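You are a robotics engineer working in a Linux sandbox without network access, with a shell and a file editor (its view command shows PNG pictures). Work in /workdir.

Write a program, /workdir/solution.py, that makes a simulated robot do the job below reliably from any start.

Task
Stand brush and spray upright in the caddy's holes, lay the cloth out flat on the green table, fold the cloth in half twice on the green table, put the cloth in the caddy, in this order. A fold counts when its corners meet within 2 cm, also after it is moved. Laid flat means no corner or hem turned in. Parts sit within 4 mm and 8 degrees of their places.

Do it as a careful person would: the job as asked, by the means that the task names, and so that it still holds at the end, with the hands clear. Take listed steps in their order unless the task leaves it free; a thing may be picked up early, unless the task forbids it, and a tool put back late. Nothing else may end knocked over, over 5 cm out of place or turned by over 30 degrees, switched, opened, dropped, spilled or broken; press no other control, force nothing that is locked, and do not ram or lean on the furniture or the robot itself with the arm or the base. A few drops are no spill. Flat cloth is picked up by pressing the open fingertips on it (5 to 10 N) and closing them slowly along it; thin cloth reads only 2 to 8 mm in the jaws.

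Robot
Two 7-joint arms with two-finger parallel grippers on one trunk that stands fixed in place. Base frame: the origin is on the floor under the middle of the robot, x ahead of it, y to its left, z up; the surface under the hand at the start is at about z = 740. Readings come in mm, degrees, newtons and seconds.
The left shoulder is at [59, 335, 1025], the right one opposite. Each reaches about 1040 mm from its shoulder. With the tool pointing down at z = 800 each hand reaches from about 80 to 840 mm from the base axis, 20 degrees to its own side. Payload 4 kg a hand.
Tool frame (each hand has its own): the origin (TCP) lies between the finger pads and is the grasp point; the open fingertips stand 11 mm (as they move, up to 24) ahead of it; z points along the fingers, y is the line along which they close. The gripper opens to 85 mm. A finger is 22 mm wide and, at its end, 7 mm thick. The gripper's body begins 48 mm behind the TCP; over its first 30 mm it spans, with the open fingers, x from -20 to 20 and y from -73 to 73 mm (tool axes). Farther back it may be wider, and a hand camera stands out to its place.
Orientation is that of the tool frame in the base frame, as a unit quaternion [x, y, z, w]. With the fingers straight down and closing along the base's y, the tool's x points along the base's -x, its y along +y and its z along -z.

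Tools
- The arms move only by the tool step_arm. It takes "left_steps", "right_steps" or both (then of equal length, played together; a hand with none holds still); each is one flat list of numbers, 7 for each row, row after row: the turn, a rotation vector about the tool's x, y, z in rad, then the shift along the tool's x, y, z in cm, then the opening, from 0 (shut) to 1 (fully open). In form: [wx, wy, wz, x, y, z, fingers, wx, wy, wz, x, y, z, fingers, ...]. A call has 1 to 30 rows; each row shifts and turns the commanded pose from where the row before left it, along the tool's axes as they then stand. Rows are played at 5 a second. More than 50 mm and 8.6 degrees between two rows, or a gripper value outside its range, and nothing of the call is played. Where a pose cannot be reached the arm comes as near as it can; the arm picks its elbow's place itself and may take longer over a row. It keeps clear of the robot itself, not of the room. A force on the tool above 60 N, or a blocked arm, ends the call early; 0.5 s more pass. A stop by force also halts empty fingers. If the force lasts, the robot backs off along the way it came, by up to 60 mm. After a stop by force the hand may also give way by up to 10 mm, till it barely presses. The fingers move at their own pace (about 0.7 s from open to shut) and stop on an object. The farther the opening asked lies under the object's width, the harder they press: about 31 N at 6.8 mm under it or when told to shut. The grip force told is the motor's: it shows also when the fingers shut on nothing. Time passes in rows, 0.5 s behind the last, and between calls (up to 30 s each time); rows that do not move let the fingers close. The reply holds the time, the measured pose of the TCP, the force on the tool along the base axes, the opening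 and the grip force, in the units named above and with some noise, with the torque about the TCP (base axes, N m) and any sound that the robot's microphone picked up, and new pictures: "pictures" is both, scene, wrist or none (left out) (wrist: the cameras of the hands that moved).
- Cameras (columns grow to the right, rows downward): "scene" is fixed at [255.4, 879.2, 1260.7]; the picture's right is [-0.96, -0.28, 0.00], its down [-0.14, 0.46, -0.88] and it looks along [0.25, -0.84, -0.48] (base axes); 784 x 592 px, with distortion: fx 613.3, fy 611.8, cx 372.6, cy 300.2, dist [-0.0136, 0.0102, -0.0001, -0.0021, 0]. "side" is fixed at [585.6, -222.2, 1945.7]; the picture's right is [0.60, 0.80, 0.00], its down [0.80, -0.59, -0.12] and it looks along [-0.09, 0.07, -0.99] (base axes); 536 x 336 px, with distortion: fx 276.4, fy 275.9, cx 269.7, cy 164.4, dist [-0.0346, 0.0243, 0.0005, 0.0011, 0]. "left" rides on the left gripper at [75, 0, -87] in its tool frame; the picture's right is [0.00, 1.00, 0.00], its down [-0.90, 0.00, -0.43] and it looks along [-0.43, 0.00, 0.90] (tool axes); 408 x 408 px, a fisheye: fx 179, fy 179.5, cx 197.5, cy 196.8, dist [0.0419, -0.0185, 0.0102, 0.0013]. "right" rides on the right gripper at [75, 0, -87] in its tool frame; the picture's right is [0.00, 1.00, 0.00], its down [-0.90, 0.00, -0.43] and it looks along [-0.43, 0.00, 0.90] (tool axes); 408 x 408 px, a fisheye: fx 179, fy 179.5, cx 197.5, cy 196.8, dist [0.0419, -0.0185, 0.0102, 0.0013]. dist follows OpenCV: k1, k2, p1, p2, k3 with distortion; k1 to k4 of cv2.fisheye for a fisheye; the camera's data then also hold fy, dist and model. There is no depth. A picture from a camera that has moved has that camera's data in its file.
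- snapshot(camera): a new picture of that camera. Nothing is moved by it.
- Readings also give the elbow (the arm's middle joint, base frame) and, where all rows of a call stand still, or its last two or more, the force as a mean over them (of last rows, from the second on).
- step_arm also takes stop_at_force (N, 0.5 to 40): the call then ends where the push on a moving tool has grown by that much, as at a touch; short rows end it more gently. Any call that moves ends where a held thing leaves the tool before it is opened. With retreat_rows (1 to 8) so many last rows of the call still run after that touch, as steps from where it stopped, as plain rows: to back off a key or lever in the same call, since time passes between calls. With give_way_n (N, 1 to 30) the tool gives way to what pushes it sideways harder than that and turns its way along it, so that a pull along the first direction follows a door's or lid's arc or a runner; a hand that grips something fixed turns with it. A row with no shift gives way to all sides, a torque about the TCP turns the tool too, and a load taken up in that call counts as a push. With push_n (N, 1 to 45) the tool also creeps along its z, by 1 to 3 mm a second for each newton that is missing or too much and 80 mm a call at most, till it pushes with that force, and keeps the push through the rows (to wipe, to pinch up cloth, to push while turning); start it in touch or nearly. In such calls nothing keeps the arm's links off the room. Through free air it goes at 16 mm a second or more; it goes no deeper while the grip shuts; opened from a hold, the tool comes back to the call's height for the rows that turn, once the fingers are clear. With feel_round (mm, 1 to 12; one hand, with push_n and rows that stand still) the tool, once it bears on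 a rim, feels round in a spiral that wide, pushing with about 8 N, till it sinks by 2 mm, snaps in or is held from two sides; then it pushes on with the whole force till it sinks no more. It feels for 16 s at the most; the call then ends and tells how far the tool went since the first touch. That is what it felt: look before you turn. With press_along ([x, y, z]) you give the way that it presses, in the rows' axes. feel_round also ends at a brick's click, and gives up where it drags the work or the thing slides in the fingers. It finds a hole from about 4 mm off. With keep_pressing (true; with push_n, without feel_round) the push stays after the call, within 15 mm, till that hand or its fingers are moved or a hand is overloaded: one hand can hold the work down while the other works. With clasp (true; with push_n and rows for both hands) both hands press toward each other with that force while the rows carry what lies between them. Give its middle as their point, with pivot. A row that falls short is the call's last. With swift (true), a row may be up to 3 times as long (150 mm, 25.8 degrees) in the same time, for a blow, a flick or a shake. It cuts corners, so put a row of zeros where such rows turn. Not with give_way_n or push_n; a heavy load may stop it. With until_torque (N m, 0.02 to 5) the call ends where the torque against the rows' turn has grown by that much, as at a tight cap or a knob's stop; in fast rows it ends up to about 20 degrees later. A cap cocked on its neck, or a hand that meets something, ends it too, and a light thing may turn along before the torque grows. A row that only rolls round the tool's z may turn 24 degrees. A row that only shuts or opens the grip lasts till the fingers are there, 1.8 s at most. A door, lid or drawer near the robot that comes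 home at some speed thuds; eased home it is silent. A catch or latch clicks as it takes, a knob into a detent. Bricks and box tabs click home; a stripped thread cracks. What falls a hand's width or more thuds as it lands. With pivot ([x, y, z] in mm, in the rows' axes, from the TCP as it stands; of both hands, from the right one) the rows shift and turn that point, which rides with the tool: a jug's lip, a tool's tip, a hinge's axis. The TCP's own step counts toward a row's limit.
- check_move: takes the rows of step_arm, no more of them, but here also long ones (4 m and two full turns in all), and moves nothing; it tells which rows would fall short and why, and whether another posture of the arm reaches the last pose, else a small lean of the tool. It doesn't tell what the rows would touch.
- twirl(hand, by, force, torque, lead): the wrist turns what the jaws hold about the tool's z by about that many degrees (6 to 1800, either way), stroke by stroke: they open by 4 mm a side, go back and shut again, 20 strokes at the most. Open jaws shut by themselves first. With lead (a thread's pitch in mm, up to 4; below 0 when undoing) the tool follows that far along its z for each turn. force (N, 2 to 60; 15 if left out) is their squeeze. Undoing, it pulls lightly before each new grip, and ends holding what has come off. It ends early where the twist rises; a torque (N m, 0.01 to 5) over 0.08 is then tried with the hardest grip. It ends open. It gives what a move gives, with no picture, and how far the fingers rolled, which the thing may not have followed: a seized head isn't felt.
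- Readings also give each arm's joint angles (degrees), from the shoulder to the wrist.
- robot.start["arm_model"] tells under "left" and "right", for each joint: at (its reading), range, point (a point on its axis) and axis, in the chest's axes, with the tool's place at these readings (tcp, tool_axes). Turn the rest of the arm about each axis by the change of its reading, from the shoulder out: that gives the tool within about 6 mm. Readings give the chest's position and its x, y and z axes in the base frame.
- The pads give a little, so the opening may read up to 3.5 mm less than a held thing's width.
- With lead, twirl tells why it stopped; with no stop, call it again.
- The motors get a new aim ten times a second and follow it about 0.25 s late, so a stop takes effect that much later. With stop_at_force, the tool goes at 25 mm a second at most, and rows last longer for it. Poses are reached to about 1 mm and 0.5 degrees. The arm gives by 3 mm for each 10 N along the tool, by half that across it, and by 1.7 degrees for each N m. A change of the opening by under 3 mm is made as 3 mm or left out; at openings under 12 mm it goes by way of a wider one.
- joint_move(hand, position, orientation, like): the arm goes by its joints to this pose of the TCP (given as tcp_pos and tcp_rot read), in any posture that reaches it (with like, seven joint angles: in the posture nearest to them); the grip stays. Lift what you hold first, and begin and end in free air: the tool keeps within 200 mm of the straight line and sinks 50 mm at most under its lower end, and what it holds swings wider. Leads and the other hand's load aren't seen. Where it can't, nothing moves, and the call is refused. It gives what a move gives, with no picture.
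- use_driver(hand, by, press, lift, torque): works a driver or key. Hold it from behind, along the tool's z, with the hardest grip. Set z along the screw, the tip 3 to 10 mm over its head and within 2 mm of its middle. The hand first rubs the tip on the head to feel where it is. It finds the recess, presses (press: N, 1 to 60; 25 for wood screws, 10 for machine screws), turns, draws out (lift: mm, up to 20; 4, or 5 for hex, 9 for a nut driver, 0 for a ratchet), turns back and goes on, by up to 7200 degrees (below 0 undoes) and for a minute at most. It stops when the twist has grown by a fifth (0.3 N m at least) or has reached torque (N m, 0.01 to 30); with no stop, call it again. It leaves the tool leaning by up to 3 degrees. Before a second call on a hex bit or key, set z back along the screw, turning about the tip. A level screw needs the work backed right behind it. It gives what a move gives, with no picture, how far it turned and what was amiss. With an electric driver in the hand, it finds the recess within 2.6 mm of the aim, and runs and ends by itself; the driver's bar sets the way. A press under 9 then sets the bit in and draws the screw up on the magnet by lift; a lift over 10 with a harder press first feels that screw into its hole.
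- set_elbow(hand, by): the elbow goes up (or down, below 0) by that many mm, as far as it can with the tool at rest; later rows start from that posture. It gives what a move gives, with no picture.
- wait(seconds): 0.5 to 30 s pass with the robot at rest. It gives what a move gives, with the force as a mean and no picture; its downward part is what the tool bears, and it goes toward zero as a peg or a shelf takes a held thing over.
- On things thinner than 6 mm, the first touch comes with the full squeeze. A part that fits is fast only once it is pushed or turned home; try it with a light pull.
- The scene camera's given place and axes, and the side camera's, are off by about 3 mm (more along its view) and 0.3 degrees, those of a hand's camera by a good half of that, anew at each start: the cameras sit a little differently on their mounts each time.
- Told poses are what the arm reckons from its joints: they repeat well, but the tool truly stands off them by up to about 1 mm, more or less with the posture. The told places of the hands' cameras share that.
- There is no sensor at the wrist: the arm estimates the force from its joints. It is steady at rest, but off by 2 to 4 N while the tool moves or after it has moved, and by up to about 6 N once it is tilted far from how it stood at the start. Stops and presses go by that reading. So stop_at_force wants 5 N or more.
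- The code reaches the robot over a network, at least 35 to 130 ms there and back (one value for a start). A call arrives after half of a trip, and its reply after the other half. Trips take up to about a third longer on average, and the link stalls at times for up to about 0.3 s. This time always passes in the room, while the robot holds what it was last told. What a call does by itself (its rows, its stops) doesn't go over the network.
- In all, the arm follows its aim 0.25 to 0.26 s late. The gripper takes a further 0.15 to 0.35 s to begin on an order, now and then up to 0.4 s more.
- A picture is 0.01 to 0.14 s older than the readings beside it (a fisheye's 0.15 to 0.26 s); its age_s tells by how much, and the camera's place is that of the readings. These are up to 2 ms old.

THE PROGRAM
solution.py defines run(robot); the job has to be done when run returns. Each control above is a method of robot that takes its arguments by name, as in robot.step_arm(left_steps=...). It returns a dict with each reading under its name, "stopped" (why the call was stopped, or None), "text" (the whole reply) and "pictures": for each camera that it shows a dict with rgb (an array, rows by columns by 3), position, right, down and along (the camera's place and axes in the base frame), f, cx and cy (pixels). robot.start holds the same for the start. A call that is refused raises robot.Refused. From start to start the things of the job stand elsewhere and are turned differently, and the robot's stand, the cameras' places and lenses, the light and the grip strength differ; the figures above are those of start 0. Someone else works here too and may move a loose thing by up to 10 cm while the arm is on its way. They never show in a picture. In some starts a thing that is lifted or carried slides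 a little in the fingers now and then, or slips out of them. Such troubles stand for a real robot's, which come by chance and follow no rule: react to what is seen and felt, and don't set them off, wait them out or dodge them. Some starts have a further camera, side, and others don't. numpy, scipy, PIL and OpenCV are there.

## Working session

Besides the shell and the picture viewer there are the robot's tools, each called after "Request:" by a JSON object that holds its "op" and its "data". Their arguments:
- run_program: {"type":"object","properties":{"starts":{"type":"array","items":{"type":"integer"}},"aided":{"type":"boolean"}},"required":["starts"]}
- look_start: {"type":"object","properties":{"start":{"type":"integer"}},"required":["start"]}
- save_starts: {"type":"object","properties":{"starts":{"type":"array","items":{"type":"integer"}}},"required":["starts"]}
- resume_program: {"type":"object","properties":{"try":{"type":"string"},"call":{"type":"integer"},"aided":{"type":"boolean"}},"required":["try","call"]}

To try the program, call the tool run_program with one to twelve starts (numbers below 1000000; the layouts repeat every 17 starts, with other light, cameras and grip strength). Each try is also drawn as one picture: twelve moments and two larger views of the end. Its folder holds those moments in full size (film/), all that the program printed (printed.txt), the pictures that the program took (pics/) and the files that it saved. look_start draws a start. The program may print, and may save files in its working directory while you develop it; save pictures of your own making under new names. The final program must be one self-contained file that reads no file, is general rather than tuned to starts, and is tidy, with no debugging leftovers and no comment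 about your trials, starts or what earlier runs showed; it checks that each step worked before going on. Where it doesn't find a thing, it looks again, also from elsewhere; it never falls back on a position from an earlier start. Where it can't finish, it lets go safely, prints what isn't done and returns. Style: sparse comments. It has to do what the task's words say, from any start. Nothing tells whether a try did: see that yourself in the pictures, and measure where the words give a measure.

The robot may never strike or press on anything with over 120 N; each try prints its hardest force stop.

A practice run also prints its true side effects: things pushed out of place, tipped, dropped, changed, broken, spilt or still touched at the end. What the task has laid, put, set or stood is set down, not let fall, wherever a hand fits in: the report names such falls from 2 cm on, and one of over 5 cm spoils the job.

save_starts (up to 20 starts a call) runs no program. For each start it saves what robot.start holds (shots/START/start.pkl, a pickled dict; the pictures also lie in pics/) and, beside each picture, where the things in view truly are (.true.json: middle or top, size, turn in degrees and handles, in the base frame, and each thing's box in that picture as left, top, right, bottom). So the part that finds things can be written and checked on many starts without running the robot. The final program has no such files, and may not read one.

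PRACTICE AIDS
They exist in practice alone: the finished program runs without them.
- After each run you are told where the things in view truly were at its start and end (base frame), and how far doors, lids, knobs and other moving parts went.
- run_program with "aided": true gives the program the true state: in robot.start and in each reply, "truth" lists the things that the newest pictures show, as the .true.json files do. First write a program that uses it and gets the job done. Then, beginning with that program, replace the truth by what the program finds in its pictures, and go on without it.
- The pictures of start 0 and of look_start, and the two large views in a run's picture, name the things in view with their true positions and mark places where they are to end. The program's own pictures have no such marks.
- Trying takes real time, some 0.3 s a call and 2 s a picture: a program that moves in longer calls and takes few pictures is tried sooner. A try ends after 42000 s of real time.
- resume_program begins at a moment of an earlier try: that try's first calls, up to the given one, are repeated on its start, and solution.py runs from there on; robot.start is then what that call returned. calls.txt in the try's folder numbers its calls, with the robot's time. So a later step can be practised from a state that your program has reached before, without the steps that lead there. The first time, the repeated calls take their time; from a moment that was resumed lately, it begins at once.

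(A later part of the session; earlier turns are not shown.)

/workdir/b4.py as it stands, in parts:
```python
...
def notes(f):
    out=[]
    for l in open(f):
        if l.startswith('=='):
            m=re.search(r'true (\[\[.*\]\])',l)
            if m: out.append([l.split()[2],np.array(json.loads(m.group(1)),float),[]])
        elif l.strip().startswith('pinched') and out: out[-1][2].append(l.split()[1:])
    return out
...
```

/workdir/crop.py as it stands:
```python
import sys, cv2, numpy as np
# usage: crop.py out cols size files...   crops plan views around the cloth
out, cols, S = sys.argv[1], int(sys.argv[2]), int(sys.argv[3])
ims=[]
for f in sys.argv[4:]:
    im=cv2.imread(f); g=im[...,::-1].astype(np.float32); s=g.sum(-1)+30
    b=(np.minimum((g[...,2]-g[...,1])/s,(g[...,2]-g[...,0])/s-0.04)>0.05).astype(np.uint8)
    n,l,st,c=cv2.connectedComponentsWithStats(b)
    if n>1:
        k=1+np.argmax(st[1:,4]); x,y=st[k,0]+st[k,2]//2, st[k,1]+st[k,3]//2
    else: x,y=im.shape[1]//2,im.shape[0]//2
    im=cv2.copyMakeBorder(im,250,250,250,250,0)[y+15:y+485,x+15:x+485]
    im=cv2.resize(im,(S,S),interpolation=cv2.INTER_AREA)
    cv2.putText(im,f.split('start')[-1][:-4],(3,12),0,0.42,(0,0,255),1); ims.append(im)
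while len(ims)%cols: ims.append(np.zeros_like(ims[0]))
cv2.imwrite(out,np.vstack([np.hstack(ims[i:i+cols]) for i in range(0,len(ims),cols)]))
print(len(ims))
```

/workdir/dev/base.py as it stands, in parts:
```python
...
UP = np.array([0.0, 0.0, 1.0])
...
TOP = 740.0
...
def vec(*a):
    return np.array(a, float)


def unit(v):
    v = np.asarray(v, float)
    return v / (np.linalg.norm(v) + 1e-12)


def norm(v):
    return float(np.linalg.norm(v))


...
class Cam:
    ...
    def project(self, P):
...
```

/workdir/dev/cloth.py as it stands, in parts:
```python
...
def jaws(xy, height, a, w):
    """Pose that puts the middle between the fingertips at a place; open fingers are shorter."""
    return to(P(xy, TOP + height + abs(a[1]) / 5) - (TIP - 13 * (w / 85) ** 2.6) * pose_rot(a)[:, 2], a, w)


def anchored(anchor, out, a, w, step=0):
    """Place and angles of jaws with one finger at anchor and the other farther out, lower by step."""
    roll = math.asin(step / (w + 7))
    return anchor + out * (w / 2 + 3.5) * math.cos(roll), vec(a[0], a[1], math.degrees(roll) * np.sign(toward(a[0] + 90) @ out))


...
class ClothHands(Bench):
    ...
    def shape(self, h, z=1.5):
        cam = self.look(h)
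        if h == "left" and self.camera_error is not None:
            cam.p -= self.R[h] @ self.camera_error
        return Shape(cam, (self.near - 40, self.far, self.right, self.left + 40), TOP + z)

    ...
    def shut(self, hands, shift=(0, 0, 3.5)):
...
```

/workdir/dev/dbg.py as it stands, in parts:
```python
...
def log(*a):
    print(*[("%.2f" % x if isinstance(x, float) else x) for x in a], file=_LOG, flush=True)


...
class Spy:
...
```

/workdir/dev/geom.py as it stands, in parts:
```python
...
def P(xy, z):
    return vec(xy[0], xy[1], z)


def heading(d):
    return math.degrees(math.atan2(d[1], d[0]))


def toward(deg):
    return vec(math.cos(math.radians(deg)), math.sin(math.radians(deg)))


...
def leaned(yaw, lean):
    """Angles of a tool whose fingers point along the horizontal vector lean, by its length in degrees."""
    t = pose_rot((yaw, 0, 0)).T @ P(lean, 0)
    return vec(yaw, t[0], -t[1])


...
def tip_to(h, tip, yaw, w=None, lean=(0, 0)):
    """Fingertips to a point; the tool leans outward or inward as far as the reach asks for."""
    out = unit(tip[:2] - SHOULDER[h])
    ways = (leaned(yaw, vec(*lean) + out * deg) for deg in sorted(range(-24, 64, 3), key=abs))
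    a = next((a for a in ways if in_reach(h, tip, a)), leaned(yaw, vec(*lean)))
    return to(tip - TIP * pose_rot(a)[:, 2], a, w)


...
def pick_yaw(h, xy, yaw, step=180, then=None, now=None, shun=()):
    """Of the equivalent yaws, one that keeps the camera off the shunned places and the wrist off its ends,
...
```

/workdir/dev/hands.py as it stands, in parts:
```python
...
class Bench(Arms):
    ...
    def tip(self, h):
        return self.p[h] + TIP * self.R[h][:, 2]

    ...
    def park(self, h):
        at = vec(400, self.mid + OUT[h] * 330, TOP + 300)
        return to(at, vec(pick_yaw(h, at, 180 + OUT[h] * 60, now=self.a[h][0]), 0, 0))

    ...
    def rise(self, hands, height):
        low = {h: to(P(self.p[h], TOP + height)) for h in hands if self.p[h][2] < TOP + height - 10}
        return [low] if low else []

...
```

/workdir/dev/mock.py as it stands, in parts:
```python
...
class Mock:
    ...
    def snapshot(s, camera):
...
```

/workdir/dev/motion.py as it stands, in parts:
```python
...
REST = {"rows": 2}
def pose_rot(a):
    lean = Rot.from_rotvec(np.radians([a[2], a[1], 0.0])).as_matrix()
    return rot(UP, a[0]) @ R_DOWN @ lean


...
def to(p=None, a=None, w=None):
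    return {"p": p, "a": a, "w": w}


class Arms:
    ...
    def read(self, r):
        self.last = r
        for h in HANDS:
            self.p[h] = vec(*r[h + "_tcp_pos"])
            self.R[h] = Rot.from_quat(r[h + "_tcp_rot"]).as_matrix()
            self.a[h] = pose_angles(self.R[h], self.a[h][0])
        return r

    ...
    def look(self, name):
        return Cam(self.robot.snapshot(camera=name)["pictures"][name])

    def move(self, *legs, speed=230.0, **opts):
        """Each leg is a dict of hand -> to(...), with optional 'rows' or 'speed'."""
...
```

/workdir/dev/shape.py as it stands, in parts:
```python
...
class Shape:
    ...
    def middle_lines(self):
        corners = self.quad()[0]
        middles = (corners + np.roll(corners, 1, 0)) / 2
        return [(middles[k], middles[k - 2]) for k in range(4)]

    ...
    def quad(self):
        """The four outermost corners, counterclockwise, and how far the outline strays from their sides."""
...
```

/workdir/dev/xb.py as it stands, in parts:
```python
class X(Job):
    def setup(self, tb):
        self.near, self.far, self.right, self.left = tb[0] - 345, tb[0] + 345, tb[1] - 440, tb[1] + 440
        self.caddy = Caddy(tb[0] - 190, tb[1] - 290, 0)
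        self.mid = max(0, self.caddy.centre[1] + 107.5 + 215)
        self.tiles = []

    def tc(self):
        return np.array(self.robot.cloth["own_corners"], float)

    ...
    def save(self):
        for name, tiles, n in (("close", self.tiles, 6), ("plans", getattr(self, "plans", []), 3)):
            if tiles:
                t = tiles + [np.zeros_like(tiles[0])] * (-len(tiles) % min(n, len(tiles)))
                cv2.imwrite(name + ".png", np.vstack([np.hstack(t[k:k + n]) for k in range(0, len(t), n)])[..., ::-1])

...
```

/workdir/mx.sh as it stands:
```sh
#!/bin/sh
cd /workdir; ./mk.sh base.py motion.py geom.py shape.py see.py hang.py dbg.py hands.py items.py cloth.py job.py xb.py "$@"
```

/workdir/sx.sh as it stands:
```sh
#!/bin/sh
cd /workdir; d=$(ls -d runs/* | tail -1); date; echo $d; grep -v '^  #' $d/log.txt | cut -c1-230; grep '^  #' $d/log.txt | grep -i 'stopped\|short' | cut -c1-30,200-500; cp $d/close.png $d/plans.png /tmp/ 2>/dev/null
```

```bash
cd /workdir && cat > dev/xc.py <<'E'


class Y(X):
    names = None

    def rel(self, tag):
        self.robot.snapshot(camera="scene")
        c = self.tc()
        g = max(norm(a - b) for a in c for b in c)
        log("--", tag, "t", self.robot.t, "gap %.0f" % g, "top", self.robot.cloth["top_z"], [(round((p[:2] - self.C) @ self.u), round((p[:2] - self.C) @ self.v), round(p[2] - TOP)) for p in c])

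    def frame(self, s, facing=0):
        q = s.quad()[0]
        k = np.argmax(q @ toward(facing + 225))
        self.C, self.u, self.v = q[k], unit(q[k] - q[k - 3]), unit(q[k] - q[k - 1])
        if self.u @ toward(facing) > -0.5:
            self.u, self.v = self.v, self.u
        log("-- frame", self.C, self.u * 100, self.v * 100)

    def uv(self, a, b):
        return self.C + self.u * a + self.v * b

    def nudge(self, h, start, end, push=5):
        yaw = pick_yaw(h, start, heading(end - start) + 90, now=self.a[h][0])
        at = lambda xy, z: {h: tip_to(h, P(xy, TOP + z), yaw, 0)}
        self.move(*self.rise([h], 45), at(start, 30), {**at(start, 4), "speed": 100})
        self.move({h: to(), "rows": 3}, at(end, 4), {"rows": 1}, push_n=push, speed=30)
        log("--   ended", (self.tip(h)[:2] - self.C) @ self.u, (self.tip(h)[:2] - self.C) @ self.v, self.tip(h)[2] - TOP)
        self.rel("pushed")
        self.move({h: to(self.p[h] + UP * 30 + P(unit(start - end) * 4, 0))}, speed=100)

    def zoom(self, tag, h, yaw, pitch=0, back=40):
        a = vec(yaw, pitch, 0)
        R = pose_rot(a)
        self.move({h: to(P(self.uv(-10, -10), TOP) - R @ vec(25, 0, 24 + back), a, 85)}, REST)
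        cam = self.look(h)
        u, v = cam.project(P(self.uv(-15, -15), TOP + 3))
        im = cv2.resize(cv2.getRectSubPix(cam.rgb, (120, 96), (float(u), float(v))), None, fx=4, fy=4, interpolation=cv2.INTER_CUBIC)
        for p in self.tc():
            x = (cam.project(p) - (u, v)) * 4 + (240, 192)
            cv2.circle(im, (int(x[0]), int(x[1])), 2, (255, 0, 0), -1)
        cv2.putText(im, tag, (2, 12), 0, 0.45, (255, 255, 0), 1)
        self.plans = getattr(self, "plans", []) + [np.clip(im, 0, 255).astype(np.uint8)]
        self.save()
E
cat > dev/x9.py <<'E'


def run(robot):
    robot = Spy(robot)
    j = Y(robot)
    j.setup((535, -40))
    j.frame(j.shape("left", 6))
    j.rel("start")
    j.move({"left": j.park("left"), "right": tip_to("right", P(j.C, TOP + 120), 135)})
    j.zoom("before", "right", 90)
    j.nudge("right", j.uv(16, -18), j.uv(7 - 9, -18))
    j.rel("after u")
    j.zoom("u", "right", 90)
    j.nudge("right", j.uv(-22, 16), j.uv(-22, 7 - 9))
    j.rel("after v")
    j.zoom("v", "right", 90)
    j.nudge("right", j.uv(8, -18), j.uv(7 - 15, -18))
    j.rel("after u2")
    j.zoom("u2", "right", 90)
E
./mx.sh xc.py x9.py
```

```text
ok
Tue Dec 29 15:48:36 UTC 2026
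```

Request:
{"op": "resume_program", "data": {"try": "031_start76", "call": 120, "aided": true}}

```text
start 76: the program ran to its end; ended at 293 s after 26 calls; force stops 0; side effects: none; picture: runs/032_start76/film.png
truly, at the start (base frame, mm): dusting brush middle [641.0, -310.0, 797.0], turned 104.0 degrees; screen spray middle [573.0, -242.0, 796.0], turned 64.0 degrees; cloth middle [437.0, 295.0, 757.0], its own corners [[518.0, 209.0, 742.0], [454.0, 243.0, 741.0], [328.0, 385.0, 741.0], [485.0, 253.0, 759.0]], 22% lying open; green table top [535.0, -40.0, 740.0], turned -90.0 degrees; caddy top [345.0, -330.0, 744.0], turned -90.0 degrees; spam tile middle [500.0, -798.0, 811.0], turned -90.0 degrees; fake review tile middle [425.0, -829.0, 789.0], turned -90.0 degrees; complaint tile middle [500.0, -860.0, 811.0], turned -90.0 degrees; spam tile middle [425.0, -891.0, 789.0], turned -90.0 degrees; fake review tile middle [500.0, -922.0, 811.0], turned -90.0 degrees; complaint tile middle [425.0, -953.0, 789.0], turned -90.0 degrees; spam tile middle [500.0, -984.0, 811.0], turned -90.0 degrees; caddy middle [370.0, -330.0, 757.0], turned -90.0 degrees; leaflet middle [714.0, -885.0, 873.0], turned -90.0 degrees
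truly, at the end (base frame, mm): dusting brush middle [478.0, -291.0, 801.0], turned 103.0 degrees; screen spray middle [477.0, -370.0, 800.0], turned 78.0 degrees; cloth middle [303.0, 21.0, 745.0], its own corners [[225.0, -53.0, 751.0], [240.0, -52.0, 741.0], [221.0, -47.0, 741.0], [214.0, -40.0, 741.0]], 26% lying open; green table top [535.0, -40.0, 740.0], turned -90.0 degrees; caddy top [345.0, -330.0, 744.0], turned -90.0 degrees; caddy middle [370.0, -330.0, 757.0], turned -90.0 degrees
```

```bash
cd /workdir && ./sx.sh
```

```text
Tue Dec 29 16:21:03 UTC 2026
runs/032_start76
-- frame [231.2 -64. ] [-100.    -2.1] [ -3.6 -99.9]
-- start t 0 gap 31 top 761.00 [(-9, 0, 7), (-17, -13, 1), (2, -17, 1), (9, -25, 1)]
--   ended -2.00 -17.98 3.50
-- pushed t 273.00 gap 30 top 761.00 [(-4, 1, 1), (-13, -11, 0), (6, -17, 0), (13, -24, 2)]
-- after u t 274.10 gap 30 top 761.00 [(-4, 1, 5), (-12, -11, 1), (7, -16, 1), (14, -22, 1)]
--   ended -21.87 -2.73 -0.20
-- pushed t 281.30 gap 28 top 761.00 [(-3, -9, 5), (-11, -12, 1), (7, -17, 1), (14, -23, 1)]
-- after v t 282.50 gap 29 top 761.00 [(-4, -2, 2), (-11, -12, 1), (8, -17, 1), (15, -23, 1)]
--   ended -9.21 -18.77 7.50
-- pushed t 289.90 gap 29 top 761.00 [(-8, -2, 6), (-14, -12, 0), (5, -17, 1), (12, -23, 1)]
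-- after u2 t 291.10 gap 43 top 783.00 [(-5, -3, 32), (-8, -12, 1), (10, -17, 1), (17, -23, 1)]
```

View /tmp/plans.png

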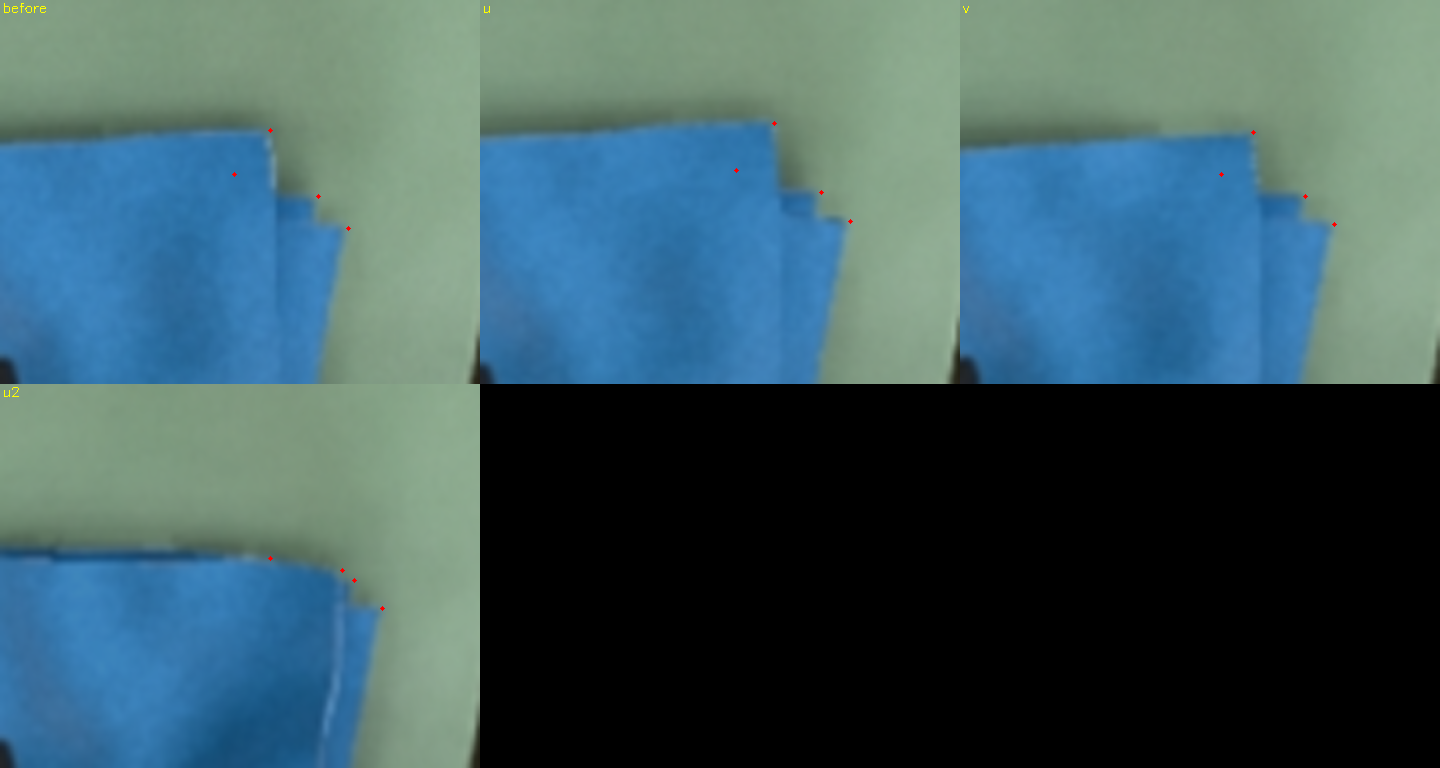

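```bash
cd /workdir && grep '^  #' runs/032_start76/log.txt | cut -c1-200
```

```text
  #3 t=266.9  | l [400.2, 330.1, 1040.8] F[0.5, -0.7, 0.6] w85.1 g0.1 j[52, 7, 59, 103, -6, 73, -51] | r [233.0, -63.5, 883.7] F[0.7, 0.5, -0.7] w25.6 g0.2 j[58, 15, 2, 124, -1, 41, -101]
  #4 t=269.1  | r [241.2, -29.7, 804.2] F[0.1, 1.4, -1.1] w85.1 g0.1 j[68, 29, 12, 124, -12, 28, -137]
  #6 t=271.0  | r [216.3, -45.2, 768.2] F[-0.2, 0.6, -0.6] w0.0 g17.0 j[67, 33, 8, 130, -15, 18, -135]
  #7 t=273.0 {'push_n': 5} | r [232.9, -46.2, 767.5] F[-1.7, 2.0, 7.3] w0.0 g17.1 j[64, 34, 8, 128, -14, 19, -132]
  #9 t=274.1  | r [229.3, -46.9, 794.6] F[0.4, 0.9, -0.2] w0.0 g16.6 j[68, 29, 11, 128, -13, 24, -134]
  #11 t=275.5  | r [241.8, -28.5, 804.7] F[-0.1, 0.7, -0.3] w85.1 g0.0 j[68, 29, 12, 124, -13, 28, -136]
  #13 t=279.1  | r [252.6, -79.8, 767.5] F[-0.4, 0.7, 0.2] w0.0 g15.1 j[46, 33, -8, 131, 16, 17, -70]
  #14 t=281.3 {'push_n': 5} | r [253.0, -62.0, 763.8] F[1.7, -2.9, 6.4] w0.0 g15.5 j[48, 35, -8, 128, 15, 18, -71]
  #16 t=282.5  | r [253.3, -64.7, 792.7] F[0.1, 0.5, 0.2] w0.0 g15.1 j[46, 30, -10, 128, 13, 23, -69]
  #18 t=286.0  | r [241.1, -29.1, 803.2] F[-0.7, 0.5, -1.1] w85.1 g0.0 j[70, 30, 15, 123, -16, 29, -133]
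  #20 t=287.9  | r [224.0, -45.5, 770.5] F[-1.1, 1.1, 7.0] w2.9 g20.3 j[68, 33, 11, 129, -19, 19, -129]
  #21 t=289.9 {'push_n': 5} | r [240.0, -45.7, 771.5] F[-1.3, 0.6, 5.1] w2.4 g21.0 j[66, 33, 11, 128, -19, 20, -128]
  #23 t=291.1  | r [235.4, -46.2, 799.2] F[0.8, 1.2, -2.6] w1.6 g20.6 j[69, 29, 15, 127, -17, 26, -130]
  #25 t=292.9  | r [242.2, -29.8, 803.7] F[0.8, 0.2, -1.6] w84.8 g0.0 j[71, 30, 16, 124, -16, 29, -132]
```

```bash
cd /workdir && cat > b7.py <<'E'
import sys,re,glob,json,numpy as np
for f in sorted(g for r in sys.argv[1:] for g in glob.glob(f'/workdir/runs/{r}_start*/log.txt')):
    k=f.split('/')[-2]; L=open(f).read().split('\n'); H=None
    for i,l in enumerate(L):
        if l.startswith('==') and 'true' in l:
            t=l.split()[2]; c=np.array(json.loads(re.search(r'(\[\[.*\]\])',l).group(1)),float)
            if H is not None and pos is not None and t!='halve':
                o=np.argsort(H[:,0]); nL,nR=sorted(o[:2],key=lambda j:-H[j,1]); fL,fR=sorted(o[2:],key=lambda j:-H[j,1])
                out=[]
                for n,fa,p in ((nL,fL,pos[0]),(nR,fR,pos[1])):
                    d=H[fa,:2]-H[n,:2]; ln=np.linalg.norm(d); d/=ln
                    out.append('len %3d pinch %5.1f -> v %4.0f'%(ln,(p-(H[fa,:2]+H[n,:2])/2)@d,(c[fa]-c[n])[0]))
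                print(k,' | '.join(out))
            H=c if t=='halve' else None; pos=None
        elif H is not None and 'push_n' in l and pos is None:
            m=re.findall(r'\| [lr] (\[.*?\])',l); pos=[np.array(json.loads(x))[:2] for x in m]
E
python3 b7.py 028 030 031
```

```text
030_start59 len 310 pinch  -1.2 -> v    4 | len 307 pinch  -2.0 -> v    7
030_start60 len 311 pinch   2.2 -> v    4 | len 299 pinch   4.8 -> v    4
030_start61 len 312 pinch   4.0 -> v    7 | len 310 pinch   2.4 -> v    2
030_start63 len 301 pinch  -0.0 -> v   -2 | len 314 pinch   1.4 -> v    4
031_start65 len 310 pinch  -3.6 -> v    9 | len 306 pinch  -0.9 -> v   -2
031_start66 len 308 pinch  -2.6 -> v    2 | len 309 pinch  -2.0 -> v    4
031_start67 len 317 pinch  -1.8 -> v    0 | len 304 pinch  -2.6 -> v   -2
031_start69 len 312 pinch  -0.1 -> v    1 | len 307 pinch  -0.4 -> v    2
031_start70 len 314 pinch  -2.0 -> v    5 | len 308 pinch  -2.4 -> v   10
031_start72 len 312 pinch  -1.8 -> v   -3 | len 308 pinch  -1.1 -> v   -5
031_start73 len 304 pinch  -4.0 -> v    6 | len 312 pinch  -1.8 -> v    5
031_start74 len 311 pinch   0.8 -> v    6 | len 309 pinch  -1.8 -> v    4
031_start75 len 303 pinch  -4.7 -> v   -6 | len 310 pinch  -2.9 -> v    0
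031_start76 len 312 pinch  -0.1 -> v    5 | len 303 pinch  -1.4 -> v    0
```

```bash
cd /workdir && cat > b8.py <<'E'
import sys,re,glob,json,numpy as np
exec(open('b4.py').read().split("for f in sorted")[0])
for f in sorted(g for r in sys.argv[1:2] for g in glob.glob(f'/workdir/runs/{r}_start*/log.txt')):
    N=notes(f); k=f.split('/')[-2]
    if k.split('start')[1] not in sys.argv[2:]: continue
    print(k)
    for t,c,w in N:
        d=lambda a,b:round(np.linalg.norm((c[a]-c[b])[:2]))
        if min(d(0,2),d(1,3))>380 or t in('tent','quarter'): print('  %-8s'%t,'sides',d(0,1),d(1,2),d(2,3),d(3,0),'diag',d(0,2),d(1,3),'z',(c[:,2]-740).astype(int))
E
python3 b8.py 031 65 66 72 74 76; python3 crop.py /tmp/a.png 5 360 runs/031_start{65/11_halve,66/19_halve,72/20_halve,74/18_halve,76/09_halve,65/12_quarter,66/20_quarter,72/21_quarter,74/19_quarter,76/10_quarter}.png
```

```text
031_start65
  tent     sides 312 279 286 253 diag 423 59 z [ 1  1 33  1]
  wipe     sides 297 264 294 314 diag 418 407 z [1 1 1 1]
  wipe     sides 300 290 304 309 diag 438 412 z [1 1 2 1]
  wipe     sides 302 302 311 307 diag 439 425 z [1 1 9 1]
  wipe     sides 309 302 311 307 diag 439 430 z [1 1 9 1]
  halve    sides 306 311 310 308 diag 444 429 z [1 1 4 1]
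  quarter  sides 15 314 15 317 diag 329 302 z [1 1 3 8]
031_start66
  tent     sides 183 244 253 179 diag 391 10 z [1 1 4 8]
  tent     sides 275 255 252 265 diag 407 11 z [ 7  4 18  1]
  wipe     sides 298 290 307 269 diag 418 406 z [3 1 5 1]
  wipe     sides 297 294 304 313 diag 444 409 z [3 1 5 1]
  wipe     sides 305 308 305 312 diag 444 426 z [3 1 4 1]
  wipe     sides 301 309 310 311 diag 445 425 z [3 1 5 1]
  wipe     sides 313 303 306 313 diag 446 427 z [3 2 4 1]
  halve    sides 315 308 307 310 diag 446 430 z [3 2 4 1]
  quarter  sides 316 7 313 11 diag 323 306 z [1 1 4 2]
031_start72
  tent     sides 281 311 306 279 diag 429 5 z [38  6 14  1]
  wipe     sides 294 286 318 291 diag 429 412 z [1 4 5 2]
  wipe     sides 301 287 315 298 diag 436 413 z [1 5 5 2]
  wipe     sides 305 313 316 297 diag 437 434 z [1 4 4 2]
  wipe     sides 310 311 313 282 diag 426 434 z [1 3 4 2]
  wipe     sides 308 313 314 285 diag 428 434 z [1 4 4 2]
  relay-1  sides 308 313 314 285 diag 428 434 z [1 4 4 2]
  wipe     sides 312 263 310 264 diag 398 418 z [1 4 4 2]
  wipe     sides 310 310 315 269 diag 424 427 z [1 4 4 3]
  relay1   sides 311 310 315 272 diag 427 427 z [1 4 4 3]
  relay-1  sides 311 294 314 227 diag 391 419 z [1 1 3 2]
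  wipe     sides 316 260 300 289 diag 415 409 z [3 2 2 3]
  wipe     sides 314 308 306 291 diag 443 418 z [3 2 3 3]
  halve    sides 315 308 309 312 diag 445 435 z [2 2 4 4]
  quarter  sides 317 7 313 9 diag 322 308 z [ 7  1  7 12]
031_start74
  tent     sides 282 310 289 278 diag 30 428 z [ 1  4  4 29]
  wipe     sides 289 307 259 308 diag 400 424 z [4 1 2 1]
  wipe     sides 295 314 314 304 diag 434 433 z [4 2 2 1]
  wipe     sides 309 317 311 304 diag 434 443 z [3 2 1 1]
  halve    sides 309 317 311 304 diag 434 443 z [3 2 1 1]
  quarter  sides 6 318 6 312 diag 314 316 z [4 1 3 1]
031_start76
  tent     sides 159 196 312 117 diag 344 180 z [1 1 9 1]
  wipe     sides 308 263 312 308 diag 426 415 z [5 1 3 1]
  wipe     sides 298 310 314 305 diag 446 422 z [5 1 1 1]
  wipe     sides 301 308 316 312 diag 448 427 z [3 1 1 1]
  halve    sides 311 303 313 312 diag 448 429 z [3 1 2 1]
  quarter  sides 313 8 317 6 diag 321 309 z [5 3 1 2]
10
```

View /tmp/a.png

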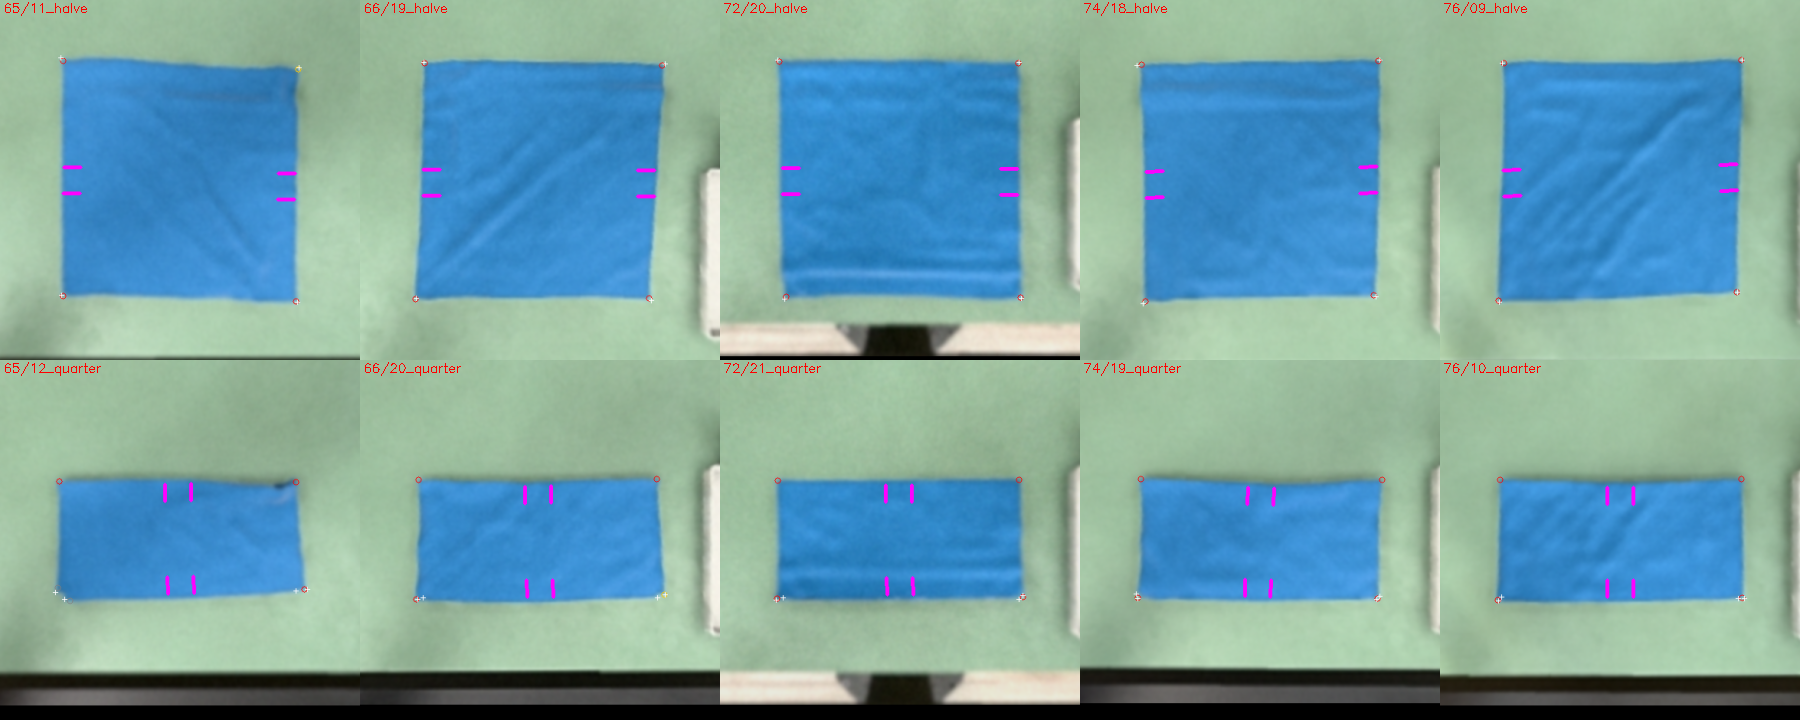

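```bash
cd /workdir && grep -h "^== .* \(pat\|quarter\)" runs/031_start*/log.txt | sed 's/call.*top/top/' | tr '\n' ';'; echo; grep -A12 "== 12 stow" runs/031_start76/log.txt | cut -c1-170 | grep -v area
cat >> dev/xc.py <<'E'

    def side(self, tag, h, point, yaw, lean=70, back=45, zoom=3):
        a = leaned(yaw, toward(yaw) * lean) if lean > 0 else vec(yaw, lean, 0)
        R = pose_rot(a)
        self.move({h: to(point - R @ vec(25, 0, 24 + back), a, 85)}, REST)
        cam = self.look(h)
        u, v = cam.project(point)
        im = cv2.resize(cv2.getRectSubPix(cam.rgb, (480 // zoom, 384 // zoom), (float(u), float(v))), None, fx=zoom, fy=zoom, interpolation=cv2.INTER_CUBIC)
        cv2.putText(im, tag, (2, 12), 0, 0.45, (255, 255, 0), 1)
        self.plans = getattr(self, "plans", []) + [np.clip(im, 0, 255).astype(np.uint8)]
        self.save()

    def peep(self, tag, h, point, zoom=3):
        cam = self.look(h)
        u, v = cam.project(point)
        im = cv2.resize(cv2.getRectSubPix(cam.rgb, (480 // zoom, 384 // zoom), (float(u), float(v))), None, fx=zoom, fy=zoom, interpolation=cv2.INTER_CUBIC)
        cv2.putText(im, tag, (2, 12), 0, 0.45, (255, 255, 0), 1)
        self.plans = getattr(self, "plans", []) + [np.clip(im, 0, 255).astype(np.uint8)]
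        self.save()
E
cat > dev/x9.py <<'E'


def run(robot):
    robot = Spy(robot)
    j = Y(robot)
    j.setup((535, -40))
    s = j.shape("left", 6)
    j.frame(s)
    j.rel("start")
    fold, back = max(s.middle_lines(), key=lambda ends: (ends[0] - ends[1]) @ toward(0))
    d = unit(fold - back)
    rim = s.rim(fold, -d)
    log("-- rim", rim)
    # the left hand watches from the +y side, camera low
    a = leaned(270, toward(270) * 62)
    watch = to(P(rim + vec(-20, 150), TOP + 125), a, 85)
    j.move({"left": to(P(rim + vec(-20, 170), TOP + 200), (270, 0, 0))}, {"left": watch}, REST)
    spot = P(rim - d * 20, TOP + 10)
    j.peep("free", "left", spot)
    h = "right"
    anchor = rim - d * 40
    a = vec(heading(d) + 90, 0, 0)
    spots = [anchored(anchor, d, a, w, st) for w, st in zip(np.linspace(54, 14, 9), (3.5, 3.5, 3, 2.5, 2, 1.5, 1, 0.5, 0))]
    widths = np.linspace(54, 14, 9)
    at = lambda z: {h: jaws(spots[0][0], z, spots[0][1], 54)}
    j.move(at(80), at(30), {**at(14), "speed": 100})
    j.move({h: to(), "rows": 4}, push_n=8)
    j.peep("pressed", "left", spot); j.peep("pressed", h, spot)
    poses = [jaws(xy, 0, a, w) for (xy, a), w in zip(spots, widths)]
    off = j.p[h] - poses[0]["p"]
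    log("-- off", off)
    j.move(*[{h: to(t["p"] + off, t["a"], w)} for t, w in zip(poses, [*widths[1:], widths[-1]])], push_n=8)
    j.rel("swept")
    j.peep("swept", "left", spot); j.peep("swept", h, spot)
    j.shut([h], P(-4 * d, 0))
    j.rel("shut")
    j.peep("shut", h, spot)
E
./mx.sh xc.py x9.py
```

```text
== 12 quarter top 762.0 open 0.49;== 13 pat top 766.0 open 0.26;== 20 quarter top 753.0 open 0.5;== 21 pat top 768.0 open 0.26;== 09 quarter top 753.0 open 0.5;== 10 quarter top 754.0 open 0.49;== 11 quarter top 756.0 open 0.49;== 16 quarter top 748.0 open 0.5;== 17 quarter top 758.0 open 0.5;== 18 pat top 758.0 open 0.26;== 20 pat top 770.0 open 0.26;== 14 quarter top 755.0 open 0.51;== 15 quarter top 757.0 open 0.49;== 21 quarter top 752.0 open 0.51;== 22 pat top 758.0 open 0.26;== 24 pat top 765.0 open 0.27;== 15 quarter top 755.0 open 0.51;== 16 pat top 764.0 open 0.27;== 19 quarter top 757.0 open 0.49;== 20 pat top 767.0 open 0.25;== 16 quarter top 753.0 open 0.51;== 17 quarter top 753.0 open 0.5;== 18 pat top 762.0 open 0.26;== 10 quarter top 751.0 open 0.5;== 11 pat top 761.0 open 0.27;== 13 pat top 767.0 open 0.28;
== 12 stow0 call=149 t=308.5 real=1980 true [[241, -109, 745], [243, -96, 741], [224, -93, 741], [218, -87, 741]] top 757.0 open 0.28
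  #150 t=314.3  | l [399.5, 330.7, 1038.5] F[0.4, -0.1, 0.2] w85.1 g0.1 j[2, 6, 2, 102, 0, 73, -60] | r [368.3, -11.0, 867.4] F[0.8, 0.9, 0.5] w64.3 g0.0 j[42, 32, -3, 99
  #152 t=315.7  | r [368.6, -11.3, 790.7] F[1.0, 1.1, -1.4] w64.3 g0.0 j[42, 40, -3, 102, -1, 41, 52]
  #153 t=316.5  | r [368.1, -12.4, 771.3] F[1.3, 0.6, -0.6] w64.3 g0.1 j[41, 42, -3, 103, -1, 38, 52]
  #154 t=317.9 {'push_n': 6} | r [367.0, -12.6, 760.8] F[0.0, 0.4, 0.4] w64.3 g0.4 j[41, 43, -4, 104, -1, 37, 52]
  #155 t=320.9 {'push_n': 6} | r [350.4, -13.1, 766.4] F[5.2, 1.3, 6.3] w14.4 g1.2 j[36, 46, -8, 98, -4, 48, 56]
   peek swept 156 [[235.0, -109.0, 745.0], [233.0, -99.0, 741.0], [214.0, -96.0, 741.0], [209.0, -90.0, 741.0]] top 766.00 tip [344.6 -13.6 743.1]
  #157 t=322.8  | r [342.0, -15.1, 766.1] F[0.6, 1.4, -0.8] w10.4 g20.9 j[36, 46, -8, 98, -4, 48, 56]
   pinched 10.4:20
   peek shut 158 [[229.0, -111.0, 746.0], [224.0, -101.0, 741.0], [205.0, -98.0, 741.0], [202.0, -92.0, 743.0]] top 766.00 tip [335.9 -15.7 742.9]
  #159 t=327.5  | r [351.6, -195.1, 939.8] F[-0.1, 1.3, -0.1] w3.5 g7.4 j[34, 10, 11, 118, -2, 53, -22]
   peek hung 160 [[294.0, -204.0, 790.0], [301.0, -217.0, 765.0], [307.0, -201.0, 754.0], [305.0, -201.0, 774.0]] top 939.00 tip [ 351.6 -195.1  915.8]
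ok
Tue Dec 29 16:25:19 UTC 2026
```

Request:
{"op": "resume_program", "data": {"try": "031_start76", "call": 120, "aided": true}}

```text
start 76: the program ran to its end; ended at 282 s after 16 calls; force stops 0; side effects: sc cloth is still touched; picture: runs/033_start76/film.png
truly, at the start (base frame, mm): dusting brush middle [641.0, -310.0, 797.0], turned 104.0 degrees; screen spray middle [573.0, -242.0, 796.0], turned 64.0 degrees; cloth middle [437.0, 295.0, 757.0], its own corners [[518.0, 209.0, 742.0], [454.0, 243.0, 741.0], [328.0, 385.0, 741.0], [485.0, 253.0, 759.0]], 22% lying open; green table top [535.0, -40.0, 740.0], turned -90.0 degrees; caddy top [345.0, -330.0, 744.0], turned -90.0 degrees; spam tile middle [500.0, -798.0, 811.0], turned -90.0 degrees; fake review tile middle [425.0, -829.0, 789.0], turned -90.0 degrees; complaint tile middle [500.0, -860.0, 811.0], turned -90.0 degrees; spam tile middle [425.0, -891.0, 789.0], turned -90.0 degrees; fake review tile middle [500.0, -922.0, 811.0], turned -90.0 degrees; complaint tile middle [425.0, -953.0, 789.0], turned -90.0 degrees; spam tile middle [500.0, -984.0, 811.0], turned -90.0 degrees; caddy middle [370.0, -330.0, 757.0], turned -90.0 degrees; leaflet middle [714.0, -885.0, 873.0], turned -90.0 degrees
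truly, at the end (base frame, mm): dusting brush middle [478.0, -291.0, 801.0], turned 103.0 degrees; screen spray middle [477.0, -370.0, 800.0], turned 78.0 degrees; cloth middle [313.0, 20.0, 744.0], its own corners [[244.0, -64.0, 747.0], [250.0, -52.0, 741.0], [232.0, -47.0, 741.0], [225.0, -40.0, 741.0]], 25% lying open; green table top [535.0, -40.0, 740.0], turned -90.0 degrees; caddy middle [370.0, -330.0, 757.0], turned -90.0 degrees
```

```bash
cd /workdir && ./sx.sh; grep '^  #' runs/033*/log.txt | cut -c1-160
```

```text
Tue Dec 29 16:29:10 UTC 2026
runs/033_start76
-- frame [231.2 -64. ] [-100.    -2.1] [ -3.4 -99.9]
-- start t 0 gap 31 top 761.00 [(-9, 0, 7), (-17, -13, 1), (2, -17, 1), (9, -25, 1)]
-- rim [394.   18.5]
-- off [-0.1  0.   2. ]
-- swept t 279.10 gap 31 top 768.00 [(-12, -1, 7), (-20, -14, 1), (-1, -18, 1), (6, -26, 1)]
-- shut t 281.20 gap 31 top 764.00 [(-13, 0, 7), (-19, -13, 1), (-1, -17, 1), (6, -24, 1)]
  #3 t=266.8  | l [374.9, 168.4, 864.6] F[-0.8, -0.1, -1.1] w85.1 g0.0 j[-11, 45, 12, 129, -70, 72, -4]
  #5 t=271.3  | r [392.3, -131.3, 925.3] F[0.2, -0.8, -1.8] w41.6 g0.0 j[43, 20, 15, 108, -4, 55, -27]
  #6 t=274.9  | r [386.4, 17.7, 773.5] F[0.2, 1.2, 0.5] w54.4 g0.0 j[63, 46, 28, 98, -31, 47, -109]
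  #7 t=276.3 {'push_n': 8} | r [385.5, 18.5, 762.0] F[-0.1, 0.9, 2.3] w54.7 g0.3 j[62, 48, 28, 98, -32, 45, -108]
  #10 t=279.1 {'push_n': 8} | r [366.7, 18.9, 767.2] F[1.0, 1.3, 8.4] w15.7 g3.5 j[67, 45, 29, 104, -32, 40, -110]
  #14 t=281.2  | r [366.3, 18.6, 767.3] F[0.9, 1.0, 8.5] w9.6 g19.8 j[67, 45, 29, 104, -32, 39, -110]
```

View /tmp/plans.png

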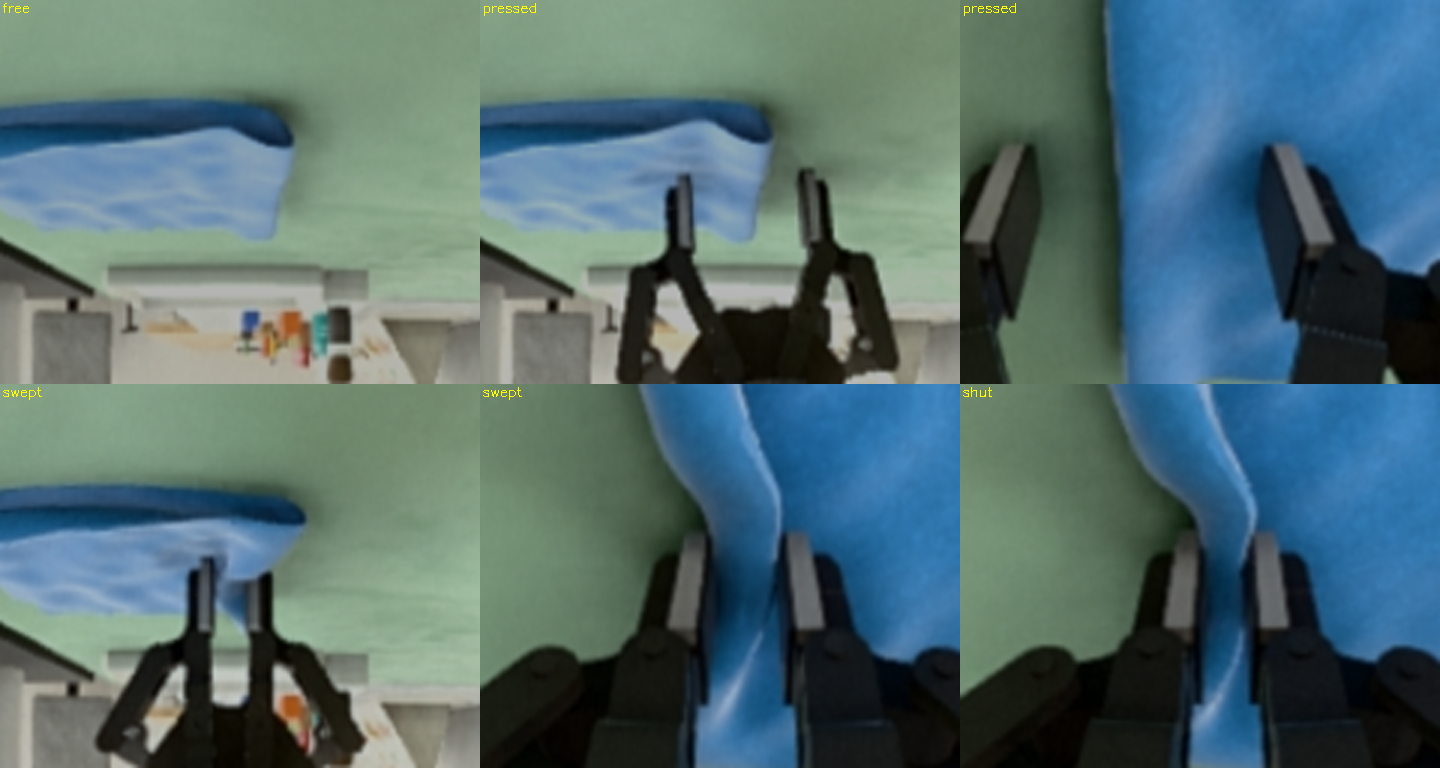

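```bash
cd /workdir; ls; ls dev; wc -l dev/*.py; cat mk.sh
```

```text
__pycache__
b2.py
b3.py
b4.py
b5.py
b6.py
b7.py
b8.py
brief.py
crop.py
dev
mk.sh
mont.py
mx.sh
pics
runs
shots
show_truth.py
solution.py
start0
sx.sh
base.py
cloth.py
cloth_v1.py
dbg.py
e1.py
e2.py
e3.py
e4.py
exbase.py
exp_col.py
geom.py
hands.py
hang.py
items.py
job.py
job0.py
mock.py
mock6.py
mock7.py
motion.py
offline.py
old
see.py
shape.py
t1.py
t2.py
t3.py
t4.py
t5.py
t6.py
x1.py
x2.py
x3.py
x4.py
x5.py
x6.py
x7.py
x8.py
x9.py
xb.py
xc.py
   101 dev/base.py
   445 dev/cloth.py
   315 dev/cloth_v1.py
    96 dev/dbg.py
    34 dev/e1.py
    25 dev/e2.py
    16 dev/e3.py
    35 dev/e4.py
    82 dev/exbase.py
    21 dev/exp_col.py
    67 dev/geom.py
    84 dev/hands.py
    39 dev/hang.py
   190 dev/items.py
   102 dev/job.py
    22 dev/job0.py
    98 dev/mock.py
    36 dev/mock6.py
    51 dev/mock7.py
   100 dev/motion.py
    25 dev/offline.py
   216 dev/see.py
   163 dev/shape.py
    31 dev/t1.py
    36 dev/t2.py
   110 dev/t3.py
    56 dev/t4.py
    40 dev/t5.py
   101 dev/t6.py
    25 dev/x1.py
    51 dev/x2.py
    53 dev/x3.py
    40 dev/x4.py
    50 dev/x5.py
    11 dev/x6.py
    34 dev/x7.py
    47 dev/x8.py
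    37 dev/x9.py
    95 dev/xb.py
    63 dev/xc.py
  3243 total
#!/bin/sh
cd /workdir/dev; cat "$@" > ../solution.py; python3 -m py_compile ../solution.py && echo ok; date
```

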